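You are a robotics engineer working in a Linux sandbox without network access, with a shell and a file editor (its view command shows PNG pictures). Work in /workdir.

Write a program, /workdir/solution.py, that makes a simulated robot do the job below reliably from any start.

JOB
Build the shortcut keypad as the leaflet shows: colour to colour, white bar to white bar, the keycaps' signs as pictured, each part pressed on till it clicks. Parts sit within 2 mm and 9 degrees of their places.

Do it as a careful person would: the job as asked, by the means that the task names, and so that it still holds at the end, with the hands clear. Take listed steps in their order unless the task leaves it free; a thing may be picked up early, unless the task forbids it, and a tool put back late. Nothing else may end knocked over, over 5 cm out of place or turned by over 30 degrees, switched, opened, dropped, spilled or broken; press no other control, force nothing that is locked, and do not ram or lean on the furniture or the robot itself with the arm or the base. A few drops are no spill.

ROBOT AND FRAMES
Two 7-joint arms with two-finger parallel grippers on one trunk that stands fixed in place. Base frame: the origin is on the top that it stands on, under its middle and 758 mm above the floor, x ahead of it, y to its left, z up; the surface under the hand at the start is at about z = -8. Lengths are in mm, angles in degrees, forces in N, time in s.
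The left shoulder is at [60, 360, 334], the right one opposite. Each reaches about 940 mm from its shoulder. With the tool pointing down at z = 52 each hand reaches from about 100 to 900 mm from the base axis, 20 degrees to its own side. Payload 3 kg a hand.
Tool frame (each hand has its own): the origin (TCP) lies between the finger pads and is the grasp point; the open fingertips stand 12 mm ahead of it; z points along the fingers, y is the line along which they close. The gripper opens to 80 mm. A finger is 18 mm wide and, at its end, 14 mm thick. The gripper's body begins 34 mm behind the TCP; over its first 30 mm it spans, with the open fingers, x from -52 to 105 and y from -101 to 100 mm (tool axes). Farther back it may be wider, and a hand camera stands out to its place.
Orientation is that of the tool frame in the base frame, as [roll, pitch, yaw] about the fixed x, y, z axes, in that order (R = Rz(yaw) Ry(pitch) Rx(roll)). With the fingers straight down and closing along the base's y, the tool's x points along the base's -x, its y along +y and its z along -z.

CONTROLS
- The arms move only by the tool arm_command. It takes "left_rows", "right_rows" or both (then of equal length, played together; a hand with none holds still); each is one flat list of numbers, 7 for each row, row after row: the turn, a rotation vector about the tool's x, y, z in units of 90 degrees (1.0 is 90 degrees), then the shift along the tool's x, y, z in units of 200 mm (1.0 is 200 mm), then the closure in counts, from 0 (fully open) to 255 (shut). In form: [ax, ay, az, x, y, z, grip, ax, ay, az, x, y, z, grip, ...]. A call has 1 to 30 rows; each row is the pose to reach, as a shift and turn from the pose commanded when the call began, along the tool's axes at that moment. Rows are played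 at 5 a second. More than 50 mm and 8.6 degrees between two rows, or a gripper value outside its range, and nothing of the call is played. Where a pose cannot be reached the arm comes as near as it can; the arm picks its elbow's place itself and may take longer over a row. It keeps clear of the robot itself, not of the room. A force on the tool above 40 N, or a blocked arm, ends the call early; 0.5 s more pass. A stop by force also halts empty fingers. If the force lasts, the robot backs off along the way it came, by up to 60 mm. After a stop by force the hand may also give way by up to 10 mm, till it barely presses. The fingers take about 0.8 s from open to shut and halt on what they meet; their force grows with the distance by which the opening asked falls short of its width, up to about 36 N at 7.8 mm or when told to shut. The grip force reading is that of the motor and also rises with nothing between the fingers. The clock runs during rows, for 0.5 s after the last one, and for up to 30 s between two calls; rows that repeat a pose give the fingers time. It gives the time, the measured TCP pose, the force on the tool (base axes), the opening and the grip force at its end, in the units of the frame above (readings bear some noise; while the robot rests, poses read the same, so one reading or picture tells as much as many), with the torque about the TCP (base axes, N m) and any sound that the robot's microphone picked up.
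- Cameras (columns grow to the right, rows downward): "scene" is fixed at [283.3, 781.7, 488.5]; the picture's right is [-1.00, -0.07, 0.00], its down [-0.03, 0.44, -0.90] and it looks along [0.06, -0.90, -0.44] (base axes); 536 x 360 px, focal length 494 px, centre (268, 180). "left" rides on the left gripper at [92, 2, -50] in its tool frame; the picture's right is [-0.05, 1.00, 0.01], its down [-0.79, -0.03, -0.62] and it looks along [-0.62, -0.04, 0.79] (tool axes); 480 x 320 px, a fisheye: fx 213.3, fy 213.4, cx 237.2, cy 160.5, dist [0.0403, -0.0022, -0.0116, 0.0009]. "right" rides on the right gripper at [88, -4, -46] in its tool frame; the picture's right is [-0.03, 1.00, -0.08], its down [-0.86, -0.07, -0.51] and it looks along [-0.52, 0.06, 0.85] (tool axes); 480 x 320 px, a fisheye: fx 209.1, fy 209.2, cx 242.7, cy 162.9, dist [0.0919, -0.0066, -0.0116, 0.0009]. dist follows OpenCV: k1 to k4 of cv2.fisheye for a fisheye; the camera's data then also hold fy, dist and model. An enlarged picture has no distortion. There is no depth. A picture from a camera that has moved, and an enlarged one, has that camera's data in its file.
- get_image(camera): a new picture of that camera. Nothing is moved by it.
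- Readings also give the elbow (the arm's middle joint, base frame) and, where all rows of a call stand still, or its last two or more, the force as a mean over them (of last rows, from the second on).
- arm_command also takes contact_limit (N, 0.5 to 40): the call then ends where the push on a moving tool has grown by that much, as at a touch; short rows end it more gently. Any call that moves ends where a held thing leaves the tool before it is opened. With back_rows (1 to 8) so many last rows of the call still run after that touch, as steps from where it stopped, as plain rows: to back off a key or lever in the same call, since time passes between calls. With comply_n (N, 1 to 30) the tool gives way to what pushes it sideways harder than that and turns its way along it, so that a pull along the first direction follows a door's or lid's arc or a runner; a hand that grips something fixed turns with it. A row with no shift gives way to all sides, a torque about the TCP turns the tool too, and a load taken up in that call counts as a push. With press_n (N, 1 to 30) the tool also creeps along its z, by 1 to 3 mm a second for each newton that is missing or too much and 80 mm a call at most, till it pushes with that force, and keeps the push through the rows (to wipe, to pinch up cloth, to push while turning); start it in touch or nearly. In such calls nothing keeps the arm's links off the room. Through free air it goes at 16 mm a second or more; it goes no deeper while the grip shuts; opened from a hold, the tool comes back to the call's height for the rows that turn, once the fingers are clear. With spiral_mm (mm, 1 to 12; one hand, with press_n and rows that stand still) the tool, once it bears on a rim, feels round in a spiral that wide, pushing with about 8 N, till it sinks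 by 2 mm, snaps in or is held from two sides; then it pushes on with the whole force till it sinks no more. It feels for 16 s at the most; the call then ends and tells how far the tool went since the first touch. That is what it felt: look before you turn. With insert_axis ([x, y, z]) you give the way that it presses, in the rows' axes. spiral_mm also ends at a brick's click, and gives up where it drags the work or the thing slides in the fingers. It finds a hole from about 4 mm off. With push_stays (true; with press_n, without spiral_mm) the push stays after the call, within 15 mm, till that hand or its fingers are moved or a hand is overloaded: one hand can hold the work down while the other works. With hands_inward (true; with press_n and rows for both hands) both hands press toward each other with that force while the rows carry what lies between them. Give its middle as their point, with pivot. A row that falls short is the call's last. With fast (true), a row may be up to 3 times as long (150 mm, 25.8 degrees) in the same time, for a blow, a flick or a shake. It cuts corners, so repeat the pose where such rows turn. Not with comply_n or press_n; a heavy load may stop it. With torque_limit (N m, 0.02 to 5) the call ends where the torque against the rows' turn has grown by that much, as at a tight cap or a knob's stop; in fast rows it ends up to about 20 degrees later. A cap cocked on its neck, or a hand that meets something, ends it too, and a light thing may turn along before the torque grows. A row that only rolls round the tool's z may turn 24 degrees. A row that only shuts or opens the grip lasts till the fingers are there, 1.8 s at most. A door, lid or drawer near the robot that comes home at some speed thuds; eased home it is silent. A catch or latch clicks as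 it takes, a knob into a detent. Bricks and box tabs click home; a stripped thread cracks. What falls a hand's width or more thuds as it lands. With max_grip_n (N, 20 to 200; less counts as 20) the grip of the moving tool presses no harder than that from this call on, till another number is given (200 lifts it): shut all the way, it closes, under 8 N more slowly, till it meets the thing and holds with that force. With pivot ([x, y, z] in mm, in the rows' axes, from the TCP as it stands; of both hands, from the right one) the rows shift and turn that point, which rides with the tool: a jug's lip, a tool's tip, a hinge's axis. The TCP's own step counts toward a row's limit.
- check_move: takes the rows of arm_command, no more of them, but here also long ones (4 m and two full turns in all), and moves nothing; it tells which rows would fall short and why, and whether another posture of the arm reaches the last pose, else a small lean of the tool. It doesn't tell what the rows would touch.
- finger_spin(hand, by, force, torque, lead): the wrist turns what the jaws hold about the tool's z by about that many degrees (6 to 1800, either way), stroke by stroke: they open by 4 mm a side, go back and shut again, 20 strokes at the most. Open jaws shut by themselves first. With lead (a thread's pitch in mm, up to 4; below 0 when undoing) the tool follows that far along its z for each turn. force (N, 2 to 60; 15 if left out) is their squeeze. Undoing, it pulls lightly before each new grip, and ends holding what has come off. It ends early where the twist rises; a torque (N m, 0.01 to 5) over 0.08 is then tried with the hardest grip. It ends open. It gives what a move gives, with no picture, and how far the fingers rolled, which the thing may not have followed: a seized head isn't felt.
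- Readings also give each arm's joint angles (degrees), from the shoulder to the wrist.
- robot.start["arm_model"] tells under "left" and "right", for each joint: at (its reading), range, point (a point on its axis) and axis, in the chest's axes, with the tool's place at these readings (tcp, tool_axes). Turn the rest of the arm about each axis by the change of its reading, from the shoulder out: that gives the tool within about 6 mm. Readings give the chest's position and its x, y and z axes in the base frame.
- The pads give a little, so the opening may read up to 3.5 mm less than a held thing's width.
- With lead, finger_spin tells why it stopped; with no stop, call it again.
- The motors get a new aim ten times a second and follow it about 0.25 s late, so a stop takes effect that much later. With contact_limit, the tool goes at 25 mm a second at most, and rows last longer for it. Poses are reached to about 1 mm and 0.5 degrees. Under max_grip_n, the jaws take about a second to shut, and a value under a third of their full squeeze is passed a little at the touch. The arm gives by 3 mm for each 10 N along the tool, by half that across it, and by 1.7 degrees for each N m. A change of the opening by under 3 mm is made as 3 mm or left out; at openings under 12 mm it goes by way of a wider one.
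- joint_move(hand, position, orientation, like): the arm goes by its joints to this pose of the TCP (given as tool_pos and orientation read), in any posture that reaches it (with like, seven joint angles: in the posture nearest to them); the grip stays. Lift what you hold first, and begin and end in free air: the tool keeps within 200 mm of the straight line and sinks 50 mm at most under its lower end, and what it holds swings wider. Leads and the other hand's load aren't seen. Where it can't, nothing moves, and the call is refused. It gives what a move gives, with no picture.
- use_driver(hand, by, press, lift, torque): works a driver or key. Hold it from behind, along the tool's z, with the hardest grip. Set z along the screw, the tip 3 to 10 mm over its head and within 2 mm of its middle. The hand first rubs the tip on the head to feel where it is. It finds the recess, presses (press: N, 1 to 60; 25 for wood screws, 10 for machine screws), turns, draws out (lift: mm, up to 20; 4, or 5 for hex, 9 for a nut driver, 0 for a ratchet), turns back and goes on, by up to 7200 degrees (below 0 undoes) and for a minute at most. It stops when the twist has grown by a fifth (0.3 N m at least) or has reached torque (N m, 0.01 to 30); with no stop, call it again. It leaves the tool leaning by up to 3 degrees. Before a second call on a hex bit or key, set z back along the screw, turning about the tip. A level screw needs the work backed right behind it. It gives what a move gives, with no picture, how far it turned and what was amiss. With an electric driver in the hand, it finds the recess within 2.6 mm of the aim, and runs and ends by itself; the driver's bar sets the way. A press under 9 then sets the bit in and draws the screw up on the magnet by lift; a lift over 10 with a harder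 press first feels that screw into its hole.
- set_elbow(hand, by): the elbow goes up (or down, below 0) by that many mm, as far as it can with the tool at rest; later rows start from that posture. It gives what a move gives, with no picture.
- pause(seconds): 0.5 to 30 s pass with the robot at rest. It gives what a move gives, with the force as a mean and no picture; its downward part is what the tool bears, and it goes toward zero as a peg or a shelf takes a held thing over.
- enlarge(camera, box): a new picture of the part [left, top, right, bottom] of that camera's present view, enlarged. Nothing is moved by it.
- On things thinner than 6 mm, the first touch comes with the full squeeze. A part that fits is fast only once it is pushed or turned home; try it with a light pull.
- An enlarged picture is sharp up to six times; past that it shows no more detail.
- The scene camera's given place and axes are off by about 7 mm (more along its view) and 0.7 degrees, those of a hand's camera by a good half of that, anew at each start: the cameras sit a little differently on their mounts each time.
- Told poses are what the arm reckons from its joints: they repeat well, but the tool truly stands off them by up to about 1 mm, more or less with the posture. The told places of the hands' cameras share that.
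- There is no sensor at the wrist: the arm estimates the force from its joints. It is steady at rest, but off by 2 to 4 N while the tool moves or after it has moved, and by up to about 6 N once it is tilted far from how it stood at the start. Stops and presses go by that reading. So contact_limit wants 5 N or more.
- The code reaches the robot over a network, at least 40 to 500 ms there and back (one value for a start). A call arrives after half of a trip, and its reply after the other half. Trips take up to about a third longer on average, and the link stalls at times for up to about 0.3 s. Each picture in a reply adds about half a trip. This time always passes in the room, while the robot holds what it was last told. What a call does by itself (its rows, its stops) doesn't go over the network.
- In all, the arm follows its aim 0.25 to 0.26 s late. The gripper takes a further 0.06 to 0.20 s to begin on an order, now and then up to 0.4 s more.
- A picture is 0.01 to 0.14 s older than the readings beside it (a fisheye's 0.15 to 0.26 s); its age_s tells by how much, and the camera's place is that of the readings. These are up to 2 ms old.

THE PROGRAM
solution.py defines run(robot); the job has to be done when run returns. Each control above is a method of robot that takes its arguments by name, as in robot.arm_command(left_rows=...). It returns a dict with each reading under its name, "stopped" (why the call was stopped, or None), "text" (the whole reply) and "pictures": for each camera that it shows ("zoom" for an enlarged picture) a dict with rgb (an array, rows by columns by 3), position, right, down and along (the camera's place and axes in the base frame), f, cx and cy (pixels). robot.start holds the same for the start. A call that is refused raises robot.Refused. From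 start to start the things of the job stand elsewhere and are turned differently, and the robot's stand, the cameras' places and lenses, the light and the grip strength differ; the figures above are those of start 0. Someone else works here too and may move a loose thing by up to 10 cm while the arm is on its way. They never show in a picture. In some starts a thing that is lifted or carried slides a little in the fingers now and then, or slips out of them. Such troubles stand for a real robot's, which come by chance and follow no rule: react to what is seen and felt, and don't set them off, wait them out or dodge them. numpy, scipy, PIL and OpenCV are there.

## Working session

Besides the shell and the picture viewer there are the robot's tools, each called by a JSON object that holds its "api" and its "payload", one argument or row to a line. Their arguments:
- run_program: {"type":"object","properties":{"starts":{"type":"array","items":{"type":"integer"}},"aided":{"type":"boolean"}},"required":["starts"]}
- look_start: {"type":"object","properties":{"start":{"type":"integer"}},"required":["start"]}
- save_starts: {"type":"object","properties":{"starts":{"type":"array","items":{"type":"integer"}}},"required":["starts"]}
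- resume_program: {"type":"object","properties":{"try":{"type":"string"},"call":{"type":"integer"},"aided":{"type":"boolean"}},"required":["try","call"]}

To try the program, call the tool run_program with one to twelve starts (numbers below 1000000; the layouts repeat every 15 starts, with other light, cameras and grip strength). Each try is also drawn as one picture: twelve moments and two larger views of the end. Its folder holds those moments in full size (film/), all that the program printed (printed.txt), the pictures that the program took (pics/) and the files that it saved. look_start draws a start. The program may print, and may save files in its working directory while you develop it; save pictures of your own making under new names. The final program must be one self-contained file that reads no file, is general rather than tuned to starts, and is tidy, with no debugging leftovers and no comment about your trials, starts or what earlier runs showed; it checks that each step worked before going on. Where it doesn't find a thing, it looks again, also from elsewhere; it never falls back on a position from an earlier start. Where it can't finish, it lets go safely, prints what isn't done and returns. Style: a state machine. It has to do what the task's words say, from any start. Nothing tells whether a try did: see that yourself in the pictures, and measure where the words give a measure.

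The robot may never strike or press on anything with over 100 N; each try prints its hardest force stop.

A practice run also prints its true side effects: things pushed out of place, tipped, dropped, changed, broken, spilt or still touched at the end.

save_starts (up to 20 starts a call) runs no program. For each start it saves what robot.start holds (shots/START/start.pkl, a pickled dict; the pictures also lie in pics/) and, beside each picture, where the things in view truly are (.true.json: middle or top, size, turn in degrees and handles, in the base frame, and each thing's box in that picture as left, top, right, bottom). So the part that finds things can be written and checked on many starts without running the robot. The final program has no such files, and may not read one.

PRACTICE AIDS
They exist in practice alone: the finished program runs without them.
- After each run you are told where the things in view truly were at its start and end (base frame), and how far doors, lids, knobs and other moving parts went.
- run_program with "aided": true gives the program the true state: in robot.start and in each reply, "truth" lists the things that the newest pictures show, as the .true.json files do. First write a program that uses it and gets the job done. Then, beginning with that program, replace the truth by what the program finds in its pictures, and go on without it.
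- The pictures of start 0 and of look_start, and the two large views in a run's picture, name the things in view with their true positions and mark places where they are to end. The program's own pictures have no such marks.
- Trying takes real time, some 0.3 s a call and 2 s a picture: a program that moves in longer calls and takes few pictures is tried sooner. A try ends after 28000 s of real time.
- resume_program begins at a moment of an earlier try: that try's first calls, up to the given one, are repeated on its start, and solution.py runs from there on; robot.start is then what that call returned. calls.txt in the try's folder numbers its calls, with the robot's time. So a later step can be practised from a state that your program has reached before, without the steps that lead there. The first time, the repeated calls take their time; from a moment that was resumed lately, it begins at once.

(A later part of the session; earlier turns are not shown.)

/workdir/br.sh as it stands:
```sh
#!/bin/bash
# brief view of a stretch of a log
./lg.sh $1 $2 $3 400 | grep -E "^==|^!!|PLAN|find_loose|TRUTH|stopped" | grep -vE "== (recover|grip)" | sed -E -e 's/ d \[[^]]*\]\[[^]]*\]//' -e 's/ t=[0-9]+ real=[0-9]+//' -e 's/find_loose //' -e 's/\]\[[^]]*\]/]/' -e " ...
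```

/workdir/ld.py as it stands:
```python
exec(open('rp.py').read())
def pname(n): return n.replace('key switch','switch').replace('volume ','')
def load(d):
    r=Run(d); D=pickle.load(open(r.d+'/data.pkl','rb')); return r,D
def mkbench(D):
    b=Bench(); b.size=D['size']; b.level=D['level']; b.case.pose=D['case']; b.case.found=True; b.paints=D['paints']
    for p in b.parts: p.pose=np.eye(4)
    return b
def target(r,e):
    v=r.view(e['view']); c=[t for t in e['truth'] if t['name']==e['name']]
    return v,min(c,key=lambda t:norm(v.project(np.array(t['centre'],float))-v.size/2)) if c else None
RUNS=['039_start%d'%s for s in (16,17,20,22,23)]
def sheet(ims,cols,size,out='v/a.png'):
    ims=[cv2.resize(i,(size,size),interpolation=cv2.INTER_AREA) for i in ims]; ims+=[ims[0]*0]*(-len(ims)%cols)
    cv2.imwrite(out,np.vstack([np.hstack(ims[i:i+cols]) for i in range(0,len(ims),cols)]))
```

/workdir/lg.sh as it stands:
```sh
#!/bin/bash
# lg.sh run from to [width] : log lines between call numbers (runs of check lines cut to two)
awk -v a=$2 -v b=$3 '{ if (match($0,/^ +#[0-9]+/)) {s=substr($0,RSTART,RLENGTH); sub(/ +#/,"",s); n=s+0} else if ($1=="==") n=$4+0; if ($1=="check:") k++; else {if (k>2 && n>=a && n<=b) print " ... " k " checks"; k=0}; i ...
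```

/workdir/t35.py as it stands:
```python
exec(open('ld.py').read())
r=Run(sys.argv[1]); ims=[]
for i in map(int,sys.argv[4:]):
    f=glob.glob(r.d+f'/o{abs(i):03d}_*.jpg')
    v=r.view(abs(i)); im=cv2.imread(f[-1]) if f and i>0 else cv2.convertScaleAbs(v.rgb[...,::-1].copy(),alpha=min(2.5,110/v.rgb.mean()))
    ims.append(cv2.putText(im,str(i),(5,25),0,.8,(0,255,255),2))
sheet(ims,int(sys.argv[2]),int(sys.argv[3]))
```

View /workdir/runs/043_start19/film.png

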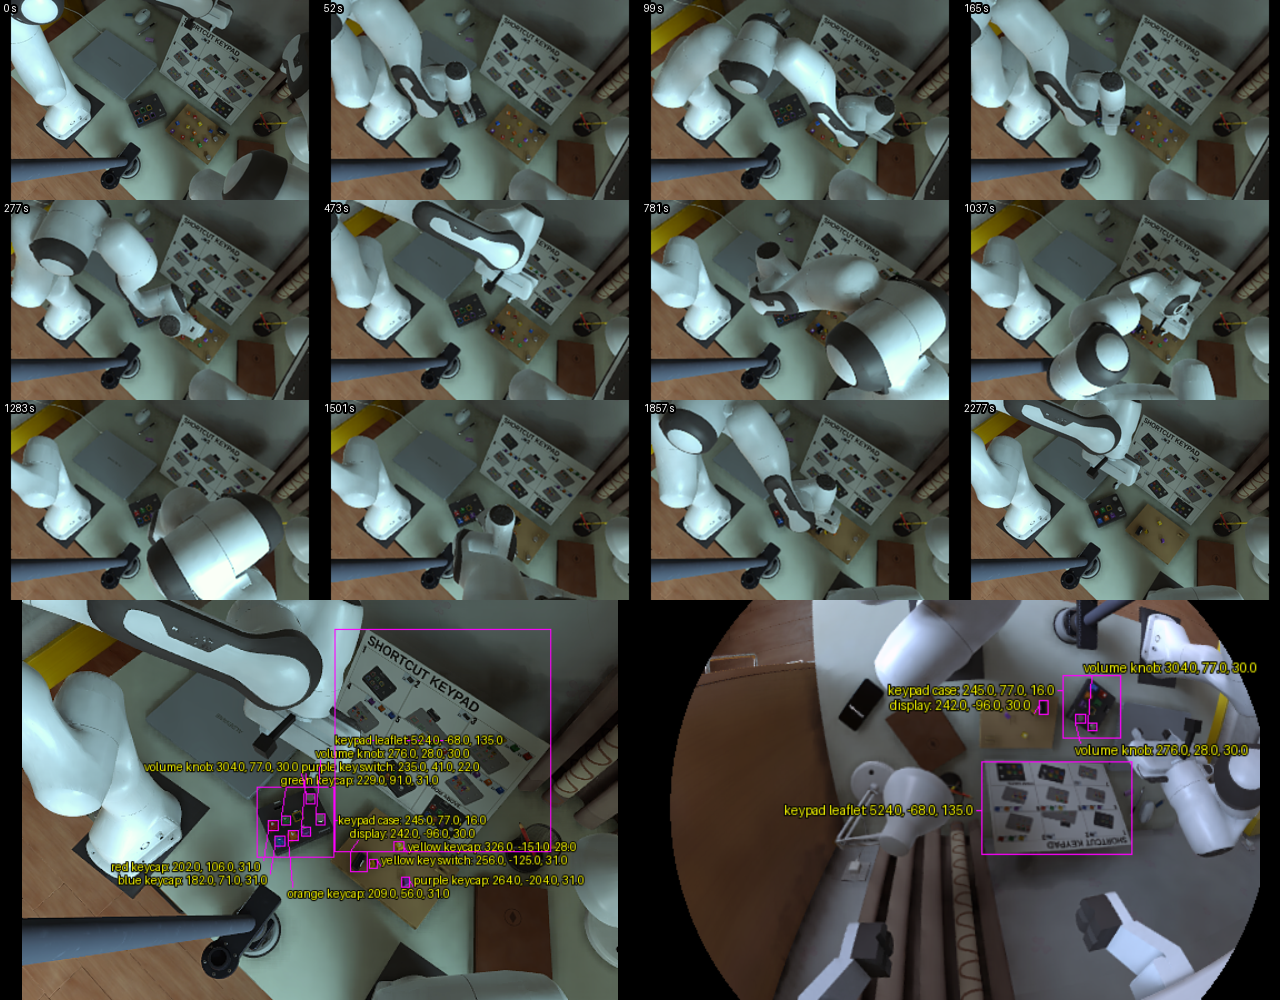

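```bash
cd /workdir && ./br.sh 043_start29 128 240 140 | grep -v "^== approach" | awk '!/q=0\.[0-3]/' | head -40; ls runs/043_start29/o0[2-6]*approach* | xargs -n1 basename | tr '\n' ' '; ./lg.sh 043_start26 1120 1201 150 | tail -12
```

```text
!! Setback in carry: dropped yellow switch
== survey call 129 left yellow switch
 v36 yellow switch q=0.59 [236 12 7.09] hue 0.01 tilt 136 under -20 T tilt 136 err [ 0.3 0.7 -0.4]
 v36 yellow switch q=0.49 [186 94. 14 ] hue 0.00 tilt 0 under -0.3 T tilt 136 err [-44 84. 20]
 PLAN cost 24 left yaw None rest [276 -30 32 ] grasp -14/10 twist -161 radius 393 hand 59 fingers [23 1.62]
 v39 yellow switch q=0.76 [236 11 7.2 ] hue 0.03 tilt 137 under -20 T tilt 136 err [ 0. 0.5 -0.3]
 v40 yellow switch q=0.47 [234 -17. 25] hue 0.02 tilt 0 under 10 T tilt 136 err [ 3.9 -27. 31. ]
!! Setback in approach: the yellow switch is not where it was
== survey call 147 left yellow switch
 v44 yellow switch q=0.47 [188 91 20] hue 0.00 tilt 0 under 5.6 T tilt 136 err [-42 81 26]
 v44 yellow switch q=0.45 [192 86 26] hue 0.00 tilt 164 under -4.2 T tilt 136 err [-36 77 17]
 v45 yellow switch q=0.41 [188 92 18] hue 0.00 tilt 0 under 3.7 T tilt 136 err [-42 82 24]
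 v43 yellow switch q=0.62 [236 12 7.18] hue 0.01 tilt 136 under -20 T tilt 136 err [ 0.6 1.1 -0.3]
== change_arm call 156 left yellow switch
== calibrate call 165 right yellow switch
 PLAN cost 20 right yaw None rest [205 -32 32] grasp -14/10 twist -22 radius 405 hand 58 fingers [26 2.6 ]
 v52 yellow switch q=0.76 [236 12 7.24] hue 0.02 tilt 137 under -20 T tilt 136 err [ 0.4 0.9 -0.3]
 v53 yellow switch q=0.46 [236 12 7.12] hue 0.02 tilt 136 under -20 T tilt 136 err [ 0.1 1.3 -0.4]
!! Setback in approach: the yellow switch is not where it was
== survey call 199 right yellow switch
 v56 yellow switch q=0.54 [195 91 38] hue 0.00 tilt 136 under 10 T tilt 136 err [-35 76 30]
 v57 yellow switch q=0.47 [195 87 21. ] hue 0.00 tilt 0 under 5.8 T tilt 136 err [-35 77 26]
 v56 yellow switch q=0.41 [195 93 14 ] hue 0.00 tilt 0 under -0.3 T tilt 136 err [-35 83 20]
 v57 yellow switch q=0.46 [193 88 31] hue 0.00 tilt 137 under 3.7 T tilt 136 err [-42 79 23]
 PLAN cost 11 right yaw None rest [200 -29 25] grasp 1/56 twist -31 radius 461 hand 95 fingers [24 21]
 v60 yellow switch q=0.42 [193 80 38] hue 0.00 tilt 137 under 10 T tilt 136 err [-42 71 30]
!! Setback in approach: the yellow switch is not where it was
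== survey call 214 right yellow switch
 v62 yellow switch q=0.47 [417 -26 -5.4 ] hue 0.00 tilt 0 under -20 T tilt 136 err [186 -36 0.2]
 v63 yellow switch q=0.52 [193 86 38] hue 0.00 tilt 137 under 10 T tilt 136 err [-43 76 30]
 PLAN cost 11 right yaw None rest [200 -29 25] grasp -1/55 twist -124 radius 464 hand 99 fingers [24 16]
 v67 yellow switch q=0.43 [182 89 23] hue 0.00 tilt 0 under 7.9 T tilt 136 err [-48 79 28]
!! Setback in approach: the yellow switch is not where it was
== survey call 228 right yellow switch
o025_approach_display.jpg o026_approach_display.jpg o033_approach_yellow_switch.jpg o034_approach_yellow_switch.jpg o039_approach_yellow_switch.jpg o040_approach_yellow_switch.jpg o052_approach_yellow_switch.jpg o053_approach_yellow_switch.jpg o060_approach_yellow_switch.jpg o067_approach_yellow_switch.jpg  settle v244 knob q=0.23 [256.45 244.13 21.88][ 0. 0. 136.3] d [ 0.28 0.2 -0.23][ 0. 0. -0.] hue 0.01 tilt 0 under 11.1
 TRUTH tilt 0 err [-0.6 0.1 9.3]
 settle v244 knob q=0.21 [256.65 244.09 22.51][ -0. -0. 136.3] d [ 0.1 0.09 -0.4 ][-0. 0. -0.] hue 0.03 tilt 0 under 11.7
 TRUTH tilt 0 err [-0.3 0.1 9.9]
 STAND knob -0.07 [-0.15 -0.12 0.19][-0. 0. -0.]
== finish call 1158 t=1774 real=2420 left knob
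 #1159 5r [254.2, 245.2, 120.4] Fz 1.6 gap 28.1 
 check (row 8: joint 5, 6 at its end; short by 5.0 mm and 3.0 degrees; another post
 check (row 7: joint 5, 6 at its end; short by 4.0 mm and 2.0 degrees; another p
 ... 42 checks
!! Setback in finish: no view from above is in reach
!! The keypad is built.
```

```bash
cd /workdir && python t35.py 043_start29 4 340 39 40 52 53; ./lg.sh 043_start26 1120 1162 250 | grep -E "PLAN|\] *$|joint" | grep -v -E "TRUTH|find|settle|CENTRE|STAND" | tail -8; grep -E "#115[5-9]" runs/043_start26/log.txt | cut -c1-100; tail -50 runs/043_start26/log.txt | grep check | sed -e 's/.*(row/row/' | cut -c1-100 | awk 'NR%6==0'
```

```text
 PLAN cost 1.2 left yaw 150 rest None grasp -30/12 twist -10 radius 532 hand 99 fingers [28.4 99. ]
 #1128 8r [311.8, 116.2, 106.2] Fz 1.8 gap 28.9 [ 63 -2 -27 170 -28 -1 -160]
 #1131 16r [259.0, -165.0, 87.7] Fz 1.9 gap 28.9 [ 85 28 -14 118 -3 42 -46]
 #1134 5r [284.5, -122.5, 47.8] Fz 1.1 gap 28.9 [ 82 30 -14 124 -4 34 -48]
 #1142 16r [256.0, 245.3, 55.2] Fz 1.5 gap 18.5 [ -15 6 31 167 -143 5 -35]
 #1154 4r [254.5, 244.7, 32.7] Fz 2.4 gap 18.1 ['heard: snap'] 
 check (row 8: joint 5, 6 at its end; short by 5.0 mm and 3.0 degrees; another post
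 check (row 7: joint 5, 6 at its end; short by 4.0 mm and 2.0 degrees; another p
      #1155 2r  [254.5, 244.7, 32.7] F [0.6, -1.3, 1.5] gap 28.1  
      #1156 3r  [254.3, 244.9, 55.5] F [0.1, -1.7, 1.7] gap 28.1  
      #1159 5r  [254.2, 245.2, 120.4] F [-0.4, -2.2, 1.6] gap 28.1  
row 8: joint 5, 6 at its end (1 is at the shoulder); short by 5.0 mm and 3.0 degrees; another post
row 7: joint 5, 6 at its end (1 is at the shoulder); short by 4.0 mm and 2.0 degrees; another p
row 9: joint 5, 6 at its end (1 is at the shoulder); short by 7.0 mm and 6.0 degrees; ano
row 8: joint 5, 6 at its end (1 is at the shoulder); short by 5.0 mm and 3.0 degrees; 
row 7: joint 5, 6 at its end (1 is at the shoulder); short by 10.0 mm and 5.0 degrees; another postu
row 9: joint 5, 6 at its end (1 is at the shoulder); short by 7.0 mm and 4.0 degrees; another postur
row 7: joint 5, 6 at its end (1 is at the shoulder); short by 7.0 mm and 3.0 degrees; another postur
```

View /workdir/v/a.png

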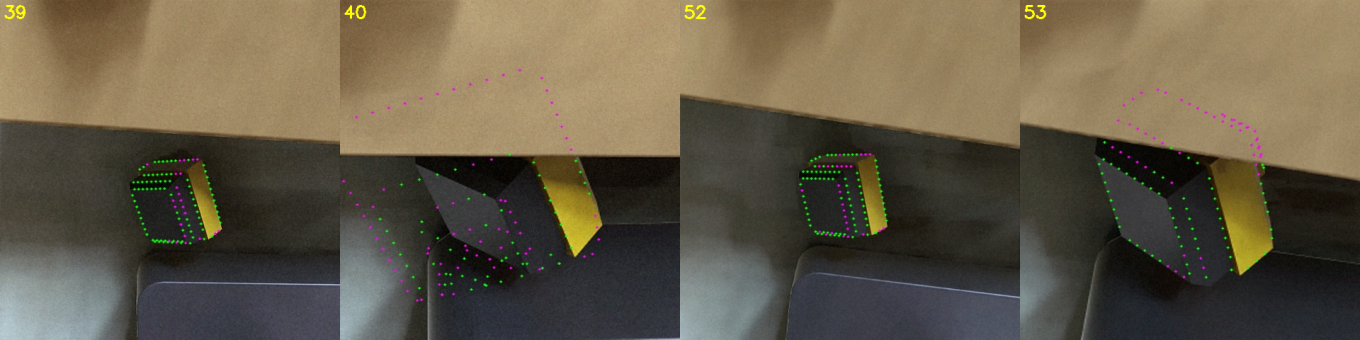

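```bash
cd /workdir && wc -l src/*.py && cat src/g_bench.py
```

```text
   84 src/a_geom.py
   91 src/b_shape.py
  135 src/c_kit.py
  223 src/d_fit.py
  112 src/e_spot.py
  257 src/f_arm.py
  261 src/g_bench.py
  241 src/h_plan.py
  524 src/i_job.py
 1928 total


# ---------------------------------------------------------------- what is known of the desk

SURE, CLEAR = 0.5, 0.75
RESTING = (5, 5, 3, 0.1, 0.1, 10)
LYING = (5, 5, 3, 0.7, 0.7, 10)
LOOSE = (5, 5, 5, 3, 3, 5)
LEANING = (4, 4, 4, 10, 10, 10)


def best(fits):
    return max(fits, key=lambda fit: fit[1])


class Bench:
    def __init__(self):
        self.case, self.board = Thing("case", case_shape()), Thing("board", board_shape())
        self.parts = leaflet_steps()
        self.size = 1.0
        self.level = 15.0
        self.touched = False
        self.room = np.zeros((0, 3))
        self.decoys = []
        self.paints = {colour: chroma_of(colour) for colour in SOCKETS}

    def points(self, pose, nominal):
        return apply(pose, np.multiply(nominal, self.size))

    def centre(self, thing):
        return self.points(thing.pose, thing.middle)

    def seat(self, part):
        return self.case.pose @ frame(part.seat * self.size)

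    def floors(self):
        return self.level + self.size * np.array(FLOORS)

    def floor_under(self, point, margin):
        """The height of the board's or the case's top if the point lies over it, or within the margin of it; else of the desk."""
        for thing, z in zip((self.board, self.case), self.floors()):
            if (abs(apply(inv(thing.pose), point) / self.size - thing.middle) < thing.extent / 2 + margin)[:2].all():
                return z
        return self.floors().min()

    def underside(self, part, pose):
        return self.points(pose, part.shape.corners)[:, 2].min() - part.shape.corners[:, 2].min()

    def laid(self, part, attitude, place):
        """The pose in which the part, turned as the attitude is, rests with its middle over the place."""
        x, y, _ = self.points(attitude, part.middle)
        return frame(np.subtract(place, (x, y, self.underside(part, attitude)))) @ attitude

    def on_desk(self, part, pose):
        return self.underside(part, pose) < self.floors().min() + 6

    def walls(self):
        return np.vstack([self.points(thing.pose, walls) for thing, walls in ((self.case, CASE_WALLS), (self.board, BOARD_WALLS))
                          if thing.pose is not None])

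    def hub(self):
        """The middle of the work."""
        places = np.array([self.centre(thing) for thing in self.parts + [self.case]])
        return (places.min(0) + places.max(0)) / 2

    def place_case(self, pose):
        self.case.pose, self.case.found = upright(pose[:3, 3], yaw_of(pose)), True
        for part in self.parts:
            if part.seated:
                part.pose = self.seat(part)

    def seen(self, view, pose):
        return inv(view.camera) @ pose @ scaled(self.size)

    def blockers(self, view, thing):
        """The fingers and the other parts in the view."""
        others = [part for part in self.parts if part.found and part is not thing
                  and view.shows(view.project(self.centre(part)), -250)]
        return [(finger_shape(view.gap), inv(view.mount.true))] + [(p.shape, self.seen(view, p.pose)) for p in others]

    def settle(self, view, thing, guess, spread, reaches=(1.2, 0.7, 0.4, 0.4)):
        """The pose near the guess that fits the view, and how well (0 to 1)."""
        pivot, idle = guess[:3, 3], guess[:3, 2] * thing.round

        def moved(x):
            return frame(pivot + x[:3], x[3:] - idle * (idle @ x[3:])) @ frame(-pivot) @ guess

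        x, (agreement,) = refine([(view, thing.shape, self.blockers(view, thing))],
                                 lambda x: [self.seen(view, moved(x))], np.zeros(6), spread, reaches)
        return moved(x), agreement

    def find(self, view, thing, guesses, reach, spread, tries=1, grain=0.7):
        """Like settle, for the best of many guesses that may be up to reach mm off; a tie goes to the first guess."""
        ranked = search(view, thing.shape, [self.seen(view, guess) for guess in guesses], reach, grain,
                        self.blockers(view, thing))
        starts = []
        for _, index, shift in ranked:
            if len(starts) < tries and not any(alike(guesses[index], start, np.inf, 40)
                                               and abs(tilt_of(guesses[index]) - tilt_of(start)) < 5 for start in starts):
                middle = self.points(guesses[index], thing.shape.table[:, :3].mean(0))
                starts.append(frame(view.on_level(view.project(middle) + shift, middle[2]) - middle) @ guesses[index])
        fits = [self.settle(view, thing, start, spread, (1.7 * grain, grain, 0.5, 0.4)) for start in starts]
        fits.append(self.settle(view, thing, guesses[0], spread, (0.7, 0.5, 0.4)))
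        return max(fits, key=lambda fit: fit[1] + 0.04 * alike(fit[0], guesses[0], np.inf, 20))

    def levelled(self, view, thing, pose, by):
        """The pose moved along the line of sight till it is higher by this much."""
        middle = self.points(pose, thing.shape.table[:, :3].mean(0))
        sight = middle - view.camera[:3, 3]
        return frame(sight * by / sight[2]) @ pose

    def fathom(self, view, part, pose, spread):
        """Settles the part from several distances, which its outline tells least; a knob, whose rims lie close, also from aside."""
        starts = [self.levelled(view, part, pose, by) for by in (0, -0.8, 0.8, -1.8, 1.8)]
        starts += [frame(aside) @ pose for aside in disc(0.9, 0, sides=6) if part.round]
        return best(self.settle(view, part, start, spread, (0.8, 0.6, 0.4, 0.4)) for start in starts)

    def find_loose(self, view, part, last, reach, may_have_fallen=True):
        """The part near its last pose: standing at that height, unless it fits far better lying or on another floor."""
        turns = [(0, 0, yaw_of(last) + wrap(turn, part.period)) for turn in range(0, part.period, 7)]
        on_end = [frame(turn=turn) for turn in (turns[:1] + [(180, 0, 0)] * may_have_fallen if part.round else turns)]
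        ways = [(on_end, RESTING, 4, 0), (part.lying, LYING, 12, 0.05), ([last] + part.leaning, LEANING, 6, 0.15)]
        height, fits = self.underside(part, last), [(last, 0)]
        heights = [height] + [z for z in self.floors() if abs(z - height) > 1]
        for (attitudes, spread, tries, handicap), z in itertools.product(ways, heights):
            x, y, _ = self.points(self.levelled(view, part, last, z - height), part.middle)
            guesses = [self.laid(part, attitude, (x, y, z)) for attitude in attitudes]
            pose, agreement = self.find(view, part, guesses, reach, spread, tries)
            if agreement > 0.6 * SURE:
                pose, agreement = self.fathom(view, part, pose, spread)
            fits.append((pose, agreement - handicap - self.flaws(view, part, pose)))
            if fits[-1][1] > CLEAR or not may_have_fallen:
                break
        pose, agreement = best(fits)
        error = min(self.floors() - self.underside(part, pose), key=abs)
        pose = self.levelled(view, part, pose, error * (abs(error) < 1.8 or self.on_desk(part, pose)))
        if tilt_of(pose) < TIPPED:
            return upright(pose[:3, 3], yaw_of(pose)), agreement
        rolls = range(0, 360, 180 if part.kind == "display" else 90)
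        return min((spun(pose, roll) for roll in rolls), key=lambda same: norm(turn_of(inv(last) @ same))), agreement

    def find_held(self, view, part, held):
        """The part in the fingers, in which it may have slid and swung from its pose held."""
        fits = [self.settle(view, part, view.tool @ held, LOOSE)]
        if fits[0][1] < CLEAR + 0.1:
            pads = frame((0, 0, FINGERTIP - 2))
            fits += [self.settle(view, part, view.tool @ pads @ frame((x, 0, z), (0, swing, 0)) @ inv(pads) @ held, LOOSE)
                     for x in (-4, -2, 0, 2, 4) for z in (0, 2.5) for swing in (-18, -9, 0, 9, 18)]
        return self.fathom(view, part, best(fits)[0], LOOSE)

    def flaws(self, view, part, pose):
        """What it costs a fit that much of the part is out of sight, that its hue is not that of its socket,
        that it is sunk or afloat, or that another part is in plain sight at its place."""
        outline = Outline(view, part.shape, self.seen(view, pose), self.blockers(view, part))
        middle, underside = self.points(pose, part.middle), self.underside(part, pose)
        cost = 2 * max(0.6 - outline.in_sight, 0)
        if part.colour:
            chroma, wanted = outline.chroma(part.colour), self.paints[part.colour]
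            cost += (norm(chroma - wanted * np.clip(chroma @ wanted / (wanted @ wanted), 0.4, 2)) / 0.6) ** 2
        if self.board.pose is not None:
            cost += np.clip((self.floor_under(middle, -3) - 7 - underside) / 20, 0, 0.4)
            cost += np.clip((underside - 11 - self.floor_under(middle, 5)) / 40, 0, 0.15)
        for other in self.parts:
            apart = norm(view.project(self.centre(other)) - view.project(middle)) / outline.px_per_mm
            if other.seated and apart < 10:
                _, (plain,) = refine([(view, other.shape, ())], lambda x: [self.seen(view, frame(x) @ other.pose)], np.zeros(3), (2, 2, 1))
                cost += max(plain - SURE, 0)
        return cost

    def give_up_place(self, part):
        part.found = False
        self.decoys.append(self.centre(part))

    def doubt(self, part, place):
        """What it costs a sighting to lie far from where the part should be, or where one has proved false."""
        return (norm((place - part.expected)[:2]) / 400) ** 2 + 0.15 * sum(norm((place - d)[:2]) < 12 for d in self.decoys)

    def share_out(self, parts, sightings):
        """Gives each of the parts a place of its own from the sightings, (part, merit, pose), where there is one."""
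        taken = [self.centre(other) for other in self.parts if other.found and other not in parts]
        places, merits, poses = [], np.zeros((len(parts), len(sightings))), {}
        for part, merit, pose in sorted(sightings, key=lambda sighting: sighting[1]):
            middle = self.points(pose, part.middle)
            if all(norm(middle - other) > 8 for other in taken):
                column = next((k for k, place in enumerate(places) if norm(middle - place) < 10), len(places))
                places[column:column + 1] = [middle]
                merits[parts.index(part), column], poses[part, column] = merit ** 2, pose
        columns = dict(zip(*linear_sum_assignment(-merits)))
        for row, part in enumerate(parts):
            part.found = (part, columns.get(row)) in poses
            part.pose = poses.get((part, columns.get(row)), part.pose)

    def find_board(self, view):
        """The board's outline round the parts that stand on it."""
        middle, (length, width), yaw = cv2.minAreaRect(np.float32([part.pose[:2, 3] for part in self.parts if part.found]))
        guesses = [upright((*middle, self.floors()[0]), yaw + 90 * (length < width) + wrap(turn, 30)) for turn in range(30)]
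        pose, agreement = self.find(view, self.board, guesses, 35, RESTING, grain=2.0)
        self.board.pose = at_height(pose, self.floors()[0]) if agreement > 0.8 * SURE else guesses[0]

    def find_case(self, view, guess, reach, yaws):
        """The case near a rough guess, whatever its distance."""
        sight = guess[:3, 3] - view.camera[:3, 3]
        guesses = [frame(sight * farther) @ spun(guess, yaw) for yaw in yaws for farther in np.linspace(-0.12, 0.12, 9)]
        pose, _ = self.find(view, self.case, guesses, reach, (20, 20, 20, 0.5, 0.5, 5), grain=1.2)
        return self.settle(view, self.case, pose, (20, 20, 20, 1, 1, 5))

    def track_case(self, view, reach):
        """Updates the case, and with it the camera's height, from a close view; it is lost if it isn't within reach mm."""
        pose, agreement = self.find(view, self.case, [at_height(self.case.pose, self.level)], reach, (3, 3, 0.15, 0.02, 0.02, 2))
        if agreement < SURE:
            self.case.found = False
            raise Trouble("the case is not where it was")
        drift = 0.4 * np.clip(pose[2, 3] - self.level, -0.5, 0.5)
        view.mount.true = raised(view.mount.true, drift)
        self.place_case(raised(pose, -drift))

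    def calibrate(self, mount, sightings):
        """Finds the camera's true mount and the case's pose and size from (view, the case in that camera's frame)."""
        views, guess, sample = [view for view, _ in sightings], self.case.pose, self.case.shape.table[::10, :3]
        spread = np.r_[4, 4, 4, 0.5, 0.5, 0.5, 15, 15, 15, 9, 5, [0.3, 0.3, 0.3, 0.05, 0.05, 0.05] * len(views)]

        def poses_of(x):
            case = guess @ upright(x[6:9], x[9]) @ scaled(1 + x[10] / 100)
            return [inv(view.tool @ frame(play[:3], play[3:]) @ mount.told @ frame(x[:3], x[3:6])) @ case
                    for view, play in zip(views, x[11:].reshape(-1, 6))]

        def misfit(x):
            offsets = [view.pixels(apply(pose, sample)) - view.pixels(apply(sighted, sample))
                       for pose, (view, sighted) in zip(poses_of(x), sightings)]
            return np.r_[3 * np.ravel(offsets), x / spread]

        x = least_squares(misfit, np.zeros(len(spread)), x_scale=spread, max_nfev=20).x
        terms = [(view, self.case.shape, self.blockers(view, self.case)) for view in views]
        x, agreements = refine(terms, poses_of, x, spread, (0.6, 0.4))
        if min(agreements) < 0.8 * SURE or abs(x[11:]).max() > 1.5:
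            raise Trouble("the views of the case disagree")
        mount.true, mount.calibrated = mount.told @ frame(x[:3], x[3:6]), True
        self.size = 1 + x[10] / 100
        self.place_case(guess @ upright(x[6:9], x[9]))
        outlines = [Outline(view, shape, pose, blockers) for (view, shape, blockers), pose in zip(terms, poses_of(x))]
        if self.touched:
            felt, self.level = self.level, self.case.pose[2, 3]
            self.correct_height(mount, felt - self.level)
        else:
            self.level = self.case.pose[2, 3]
            self.paints = {colour: np.median([outline.chroma(colour) for outline in outlines], 0) for colour in SOCKETS}

    def correct_height(self, mount, error):
        mount.true = raised(mount.true, -error)
        self.level += error
        self.place_case(raised(self.case.pose, error))

    def stand_off(self, view, part, pose):
        """How far a part seen at this pose has yet to go into its seat; None if it hasn't entered it."""
        seat = self.seat(part)
        middle = self.points(pose, part.middle)
        sight, offset = unit(middle - view.camera[:3, 3]), middle - self.points(seat, part.middle)
        offset -= sight * np.clip(offset[:2] @ sight[:2] / (sight[:2] @ sight[:2]), -2.5, 2.5)
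        turn = inv(seat) @ pose
        turned = max(tilt_of(turn), 0 if part.round else abs(wrap(yaw_of(turn), part.period)))
        return offset[2] if norm(offset[:2]) < 1.2 and turned < 8 and offset[2] < part.entry else None
```

```bash
cd /workdir && cat src/h_plan.py
```

```text
# ---------------------------------------------------------------- planning

# Boxes in the tool's frame around the gripper's body, the camera and the wrist.
HAND = np.array([[[-45, -102, -200], [32, 102, -34]], [[20, -22, -200], [120, 22, -38]], [[-60, -85, -400], [85, 85, -110]]])
SKIRT = oblong(165, 204, -34, 37)
# How near the robot lets the tool come to its mast, by the angle between the mast and the tool's heading.
KEEP_OFF = np.array([[0, 35, 50, 70, 90, 110, 132, 152, 180], [83, 85, 103, 123, 131, 127, 104, 127, 137]])
HEADROOM = 25.0
LEAN, STEEPEST = 12.0, 49.0
ARM_CHANGE, UNSAFE = 6.0, 50.0

# grasp: the tool's pose in the part's frame. A plan ends on the seat, turned by yaw, or else at a resting place.
Plan = namedtuple("Plan", "cost arm part grasp yaw rest")
# A tool pose that has failed: those within the angle of it cost more from then on.
Mishap = namedtuple("Mishap", "arm tool angle cost")


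def cheapest(plans):
    return min(plans, key=lambda plan: plan.cost)


def dearer(plan, by):
    return plan._replace(cost=plan.cost + by)


def clearance(tool, boxes, points):
    """The least distance of the points from boxes that ride on the tool; below zero inside."""
    local = apply(inv(tool), points)[:, None]
    beyond = np.maximum(boxes[:, 0] - local, local - boxes[:, 1])
    return (norm(beyond.clip(0), axis=2) + beyond.max(2).clip(max=0)).min(initial=99)


def lowest(tool):
    """The height of the hand's lowest point."""
    return apply(tool, np.vstack([oblong(18, 60, FINGERTIP), SKIRT]))[:, 2].min()


def strain(radius):
    """What it costs an arm to work at this distance from its shoulder."""
    return (max(290 - radius, 0) / 50) ** 2 + (max(radius - 680, 0) / 40) ** 2


class Planner:
    def __init__(self, bench, arms):
        self.bench, self.arms = bench, arms
        self.mishaps = []
        self.tray = np.zeros((0, 3))

    def width(self, part, grasp):
        return np.ptp(part.shape.corners @ grasp[:3, 1]) * self.bench.size + 2 * part.shape.table[:, 16].max()

    def finger_room(self, part, pose, grasp):
        """The opening for this grasp, and the room that it leaves between the fingers and other things."""
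        bench, tool, shut = self.bench, pose @ grasp, self.width(part, grasp) / 2
        near = [other for other in bench.parts if other is not part and other.found and alike(other.pose, pose, 80, 180)]
        points = np.vstack([bench.points(other.pose, other.shape.table[:, :3]) for other in near] + [bench.walls()])
        points = points[points[:, 2] > apply(tool, oblong(18, 18, FINGERTIP))[:, 2].min()]
        for margin in (4.5, 3.2, 2.0):
            half = shut + margin
            fingers = np.array([[[-9, shut, -60], [9, half + 14, 12]], [[-9, -half - 14, -60], [9, -shut, 12]],
                                [[-12, -half - 32, -60], [12, half + 32, -14]]])
            room = clearance(tool, fingers, points)
            if room > margin - 1:
                break
        return 2 * half, room

    def hand_room(self, tool):
        room = self.bench.room
        return clearance(tool, HAND, room[norm(room - apply(tool, (0, 0, -200)), axis=1) < 310])

    def low_room(self, tool):
        """The room between the hand and the kit, which it only comes near when it leans far or reaches down to the desk."""
        bench = self.bench
        if apply(tool, SKIRT)[:, 2].min() > bench.level + HEADROOM + 2:
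            return 99
        points = [bench.points(part.pose, part.shape.corners) for part in bench.parts if part.found]
        return clearance(tool, HAND, np.vstack(points + [bench.walls(), self.tray]))

    def body_room(self, tool):
        """How far the hand is from where the robot stops it, at its mast and at the thicker feet of its arms."""
        posts = np.array([(0, 0)] + [arm.shoulder for arm in self.arms])
        toward = posts - apply(tool, [(0, 0, -50), (0, 0, -150)])[:, None, :2]
        return (norm(toward, axis=2) - (0, 74, 74) - np.interp(abs(wrap(bearing(toward.T).T - yaw_of(tool @ DOWN))), *KEEP_OFF)).min()

    def reach_cost(self, arm, tool):
        """How awkward this pose of the tool, and the one over it, is for the arm."""
        slack = arm.slack(at_height(tool, self.bench.level + HEADROOM + 19))
        cost = sum((max(25 - margin, 0) / 14) ** 2 + 10 * (margin < 2) for margin in (slack, self.body_room(tool)))
        twist = abs(arm.twist(tool))
        cost += 0.6 * (twist / 150) ** 8 + (max(twist - 155, 0) / 5) ** 2 + max(1.5 * tool[2, 0], -4 * tool[2, 0])
        return cost + sum(m.cost for m in self.mishaps if m.arm is arm and alike(tool, m.tool, 12, m.angle))

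    def cost(self, arm, part, pose, grasp):
        """How awkward it is to hold the part at this pose with this grasp."""
        tool = pose @ grasp
        cost = self.reach_cost(arm, tool)
        if cost > UNSAFE:
            return cost
        cost += (max(3 - self.finger_room(part, pose, grasp)[1], 0) / 1.5) ** 3
        room = min(self.hand_room(tool) - max(tilt_of(tool @ DOWN) - LEAN, 0), 4 * self.low_room(tool))
        return cost + (max(30 - room, 0) / 14) ** 3 + UNSAFE * (room < 0)

    def grasps(self, part):
        """Upright and leaning grasps. Pads flat on a keycap's slopes would shoot it out, so upright ones take its corners."""
        grasps = []
        for heading in range(0, 360, min(part.period, 90)):
            hold = upright((0, 0, part.hold * self.bench.size), heading)
            grasps += [hold @ tool_pose((0, 0, FINGERTIP), turn) for turn in ((-37, 37) if part.kind == "keycap" else (0,))]
            grasps += [hold @ tool_pose((way * part.tip, 0, 0), 0, way * LEAN) @ frame((way * 9, 0, -FINGERTIP)) for way in (1, -1)]
        return grasps

    def rough_grasps(self, part):
        """(cost, grasp) across a fallen part, best square to it, with a corner of the pads round its widest place."""
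        bench, grasps = self.bench, []
        underside, middle = bench.underside(part, part.pose), bench.centre(part)
        floor = underside + max(min(bench.floors() - underside, key=abs), 0)
        across = bearing(min(part.pose[:3, :2].T, key=lambda axis: abs(axis[2])))
        for turn, lean in itertools.product(range(0, 360, 15), (-LEAN, 0, 30)):
            facing = upright(middle, across + turn)
            waist = apply(inv(facing), bench.points(part.pose, part.waist)) * (1, 0, 0)
            tool = facing @ tool_pose(waist, 0, lean) @ frame((4, 0, 3.5 - FINGERTIP))
            grasps.append((abs(wrap(turn, 90)) ** 0.6, inv(part.pose) @ raised(tool, max(floor + 1.2 - lowest(tool), 0))))
        return grasps

    def endings(self, arm, part, grasp):
        """(cost, yaw) of the best way to seat the part with this grasp."""
        seat, endings = self.bench.seat(part), []
        for yaw in range(0, 360, part.period):
            ahead = apply(inv(spun(seat, yaw) @ grasp), self.bench.points(self.bench.case.pose, (0, -20, 0)))
            blind = max(-ahead[0], 0) / 60
            endings.append((self.cost(arm, part, spun(seat, yaw), grasp) + blind ** 2, yaw))
        return min(endings)

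    def free_spots(self, part):
        """Places among the parts' first ones that lie far from all others."""
        others = np.array([other.pose[:3, 3] for other in self.bench.parts if other is not part])
        room = np.minimum(cKDTree(others[:, :2]).query(self.tray[:, :2])[0], 50)
        room -= 0.05 * norm(self.tray - self.tray.mean(0), axis=1)
        spots = []
        for spot in self.tray[np.argsort(-room)]:
            if len(spots) < 5 and all(norm(spot - other) > 30 for other in spots):
                spots.append(spot)
        return spots

    def resting(self, arm, part, grasp, spots):
        """The best way to leave the part at one of the spots, as nearly upright as the hand can lean."""
        axis, plans = inv(grasp)[:3, 2], []
        lean = np.clip(bearing((-axis[2], axis[0])), -LEAN, STEEPEST)
        for spot, heading in itertools.product(spots, range(0, 360, 45)):
            rest = self.bench.laid(part, tool_pose(spot, heading, lean) @ inv(grasp), spot)
            rest = raised(rest, max(spot[2] + 1 - lowest(rest @ grasp), 0))
            turn = abs(arm.twist(rest @ grasp) - arm.twist(part.pose @ grasp))
            plans.append(Plan(self.cost(arm, part, rest, grasp) + tilt_of(rest) / 8 + turn / 300, arm, part, grasp, None, rest))
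        return cheapest(plans)

    def shifting(self, part, working, spots):
        """The best way to take the part, also a fallen one, to one of the spots."""
        grasps = [(0, grasp) for grasp in self.grasps(part) if not part.tipped]
        if part.tipped or self.bench.on_desk(part, part.pose):
            grasps += self.rough_grasps(part)
        picks = [Plan(cost + self.cost(arm, part, part.pose, grasp) + ARM_CHANGE * (arm is not working), arm, part, grasp, None, None)
                 for arm in self.arms for cost, grasp in grasps]
        bound = cheapest(picks).cost + 12
        return cheapest(dearer(self.resting(pick.arm, part, pick.grasp, spots), pick.cost) for pick in picks if pick.cost < bound)

    def lay_out_tray(self):
        """Notes the flat stretch on which the parts stand, but for the display's holder."""
        display, *places = [part.pose[:3, 3] for part in self.bench.parts if part.found or part.kind == "display"]
        z = np.median(places, axis=0)[2]
        places = np.array([place[:2] for place in places if abs(place[2] - z) < 8])
        grid = np.array(list(itertools.product(*(np.arange(a, b, 4.0) for a, b in zip(places.min(0), places.max(0))))))
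        walls = ConvexHull(places).equations
        grid = grid[((grid @ walls[:, :2].T + walls[:, 2]).max(1) < -8) & (norm(grid - display[:2], axis=1) > 60)]
        self.tray = np.c_[grid, np.full(len(grid), z)]

    def plans(self, part, working):
        """Ways to seat the part straight away, and ways to stand it somewhere handier first."""
        if part.tipped:
            return [], [self.shifting(part, working, self.free_spots(part))]
        options = [(arm, grasp) for arm in self.arms for grasp in self.grasps(part)]
        picks = [self.cost(arm, part, part.pose, grasp) + ARM_CHANGE * (arm is not working) for arm, grasp in options]
        endings = [self.endings(arm, part, grasp) for arm, grasp in options]
        direct = [Plan(pick + cost, arm, part, grasp, yaw, None)
                  for (arm, grasp), pick, (cost, yaw) in zip(options, picks, endings)]
        if cheapest(direct).cost < min(picks) + min(endings)[0] + 3 and min(picks) < 6:
            return direct, []
        relays = [dearer(self.shifting(part, working, self.free_spots(part)), 10)] if self.bench.on_desk(part, part.pose) else []
        for spot, yaw in itertools.product(self.free_spots(part), range(0, part.period, 30)):
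            rest = upright(spot, yaw)
            there = [self.cost(arm, part, rest, grasp) for arm, grasp in options]
            for (arm, grasp), pick, drop in zip(options, picks, there):
                onward = min(again + cost + ARM_CHANGE * (other is not arm)
                             for (other, _), again, (cost, _) in zip(options, there, endings))
                relays.append(Plan(3 + pick + drop + onward, arm, part, grasp, None, rest))
        return direct, relays

    def clearing(self, part, working):
        """Ways to move the part's nearest neighbour away, each with what the part then costs."""
        loose = [other for other in self.bench.parts if other is not part and other.found and not other.seated]
        other = min(loose, key=lambda other: norm(other.pose[:3, 3] - part.pose[:3, 3]), default=None)
        if other is None or not alike(other.pose, part.pose, 45, 180):
            return []
        other.found = False
        onward = min(plan.cost for plans in self.plans(part, working) for plan in plans)
        other.found = True
        spots = [spot for spot in self.free_spots(other) if norm(spot - part.pose[:3, 3]) > 45]
        return [dearer(self.shifting(other, working, spots[:2]), 4 + onward)] if spots else []

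    def best(self, part, working):
        direct, relays = self.plans(part, working)
        return cheapest(direct + relays + (self.clearing(part, working) if relays else []))

    def case_shift(self):
        """How far the case has to slide so that no seat lies too close to an arm's foot."""
        away = min((self.bench.seat(part)[:2, 3] - arm.shoulder for part in self.bench.parts for arm in self.arms), key=norm)
        return np.r_[unit(away) * max(176 - norm(away), 0), 0]

    def case_handle(self, arm):
        """The best way to take hold of the case: by a part that sits, or by a shaft in place of its knob."""
        bench = self.bench
        handles = [part for part in bench.parts if part.round or part.seated and part.kind != "keycap"]
        return cheapest(Plan(self.cost(arm, part, bench.seat(part), grasp), arm, part, grasp, 0, None)
                        for part in handles for grasp in self.grasps(part))

    def route(self, arm, goal, floor):
        """Stations to the goal that keep the tool over the floor height and the hand off what stands about."""
        start = arm.pose
        enough, routes = min(22, self.hand_room(start), self.hand_room(goal)) - 2, []
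        detours = [[]] + [[arm.handy(place)] for place in (self.bench.hub(), start[:3, 3], goal[:3, 3])]
        for extra, detour in itertools.product((0, 60, 140, 300), detours):
            up, over = (at_height(pose, max(pose[2, 3], floor + extra)) for pose in (start, goal))
            between = [frame((*(place - pose[:2, 3]), 0)) @ pose for place in detour for pose in (up, over)]
            stations = [up, up] * bool(up[2, 3] > start[2, 3] + 1) + between + [over, over, goal]
            room = min(self.hand_room(pose) for pose in arm.path(*stations))
            if room >= enough and arm.reaches(*stations):
                return stations
            if min(enough, 0) < room < enough:
                routes.append((room, stations))
        return next((stations for _, stations in sorted(routes, key=lambda r: -r[0]) if arm.reaches(*stations)), None)
```

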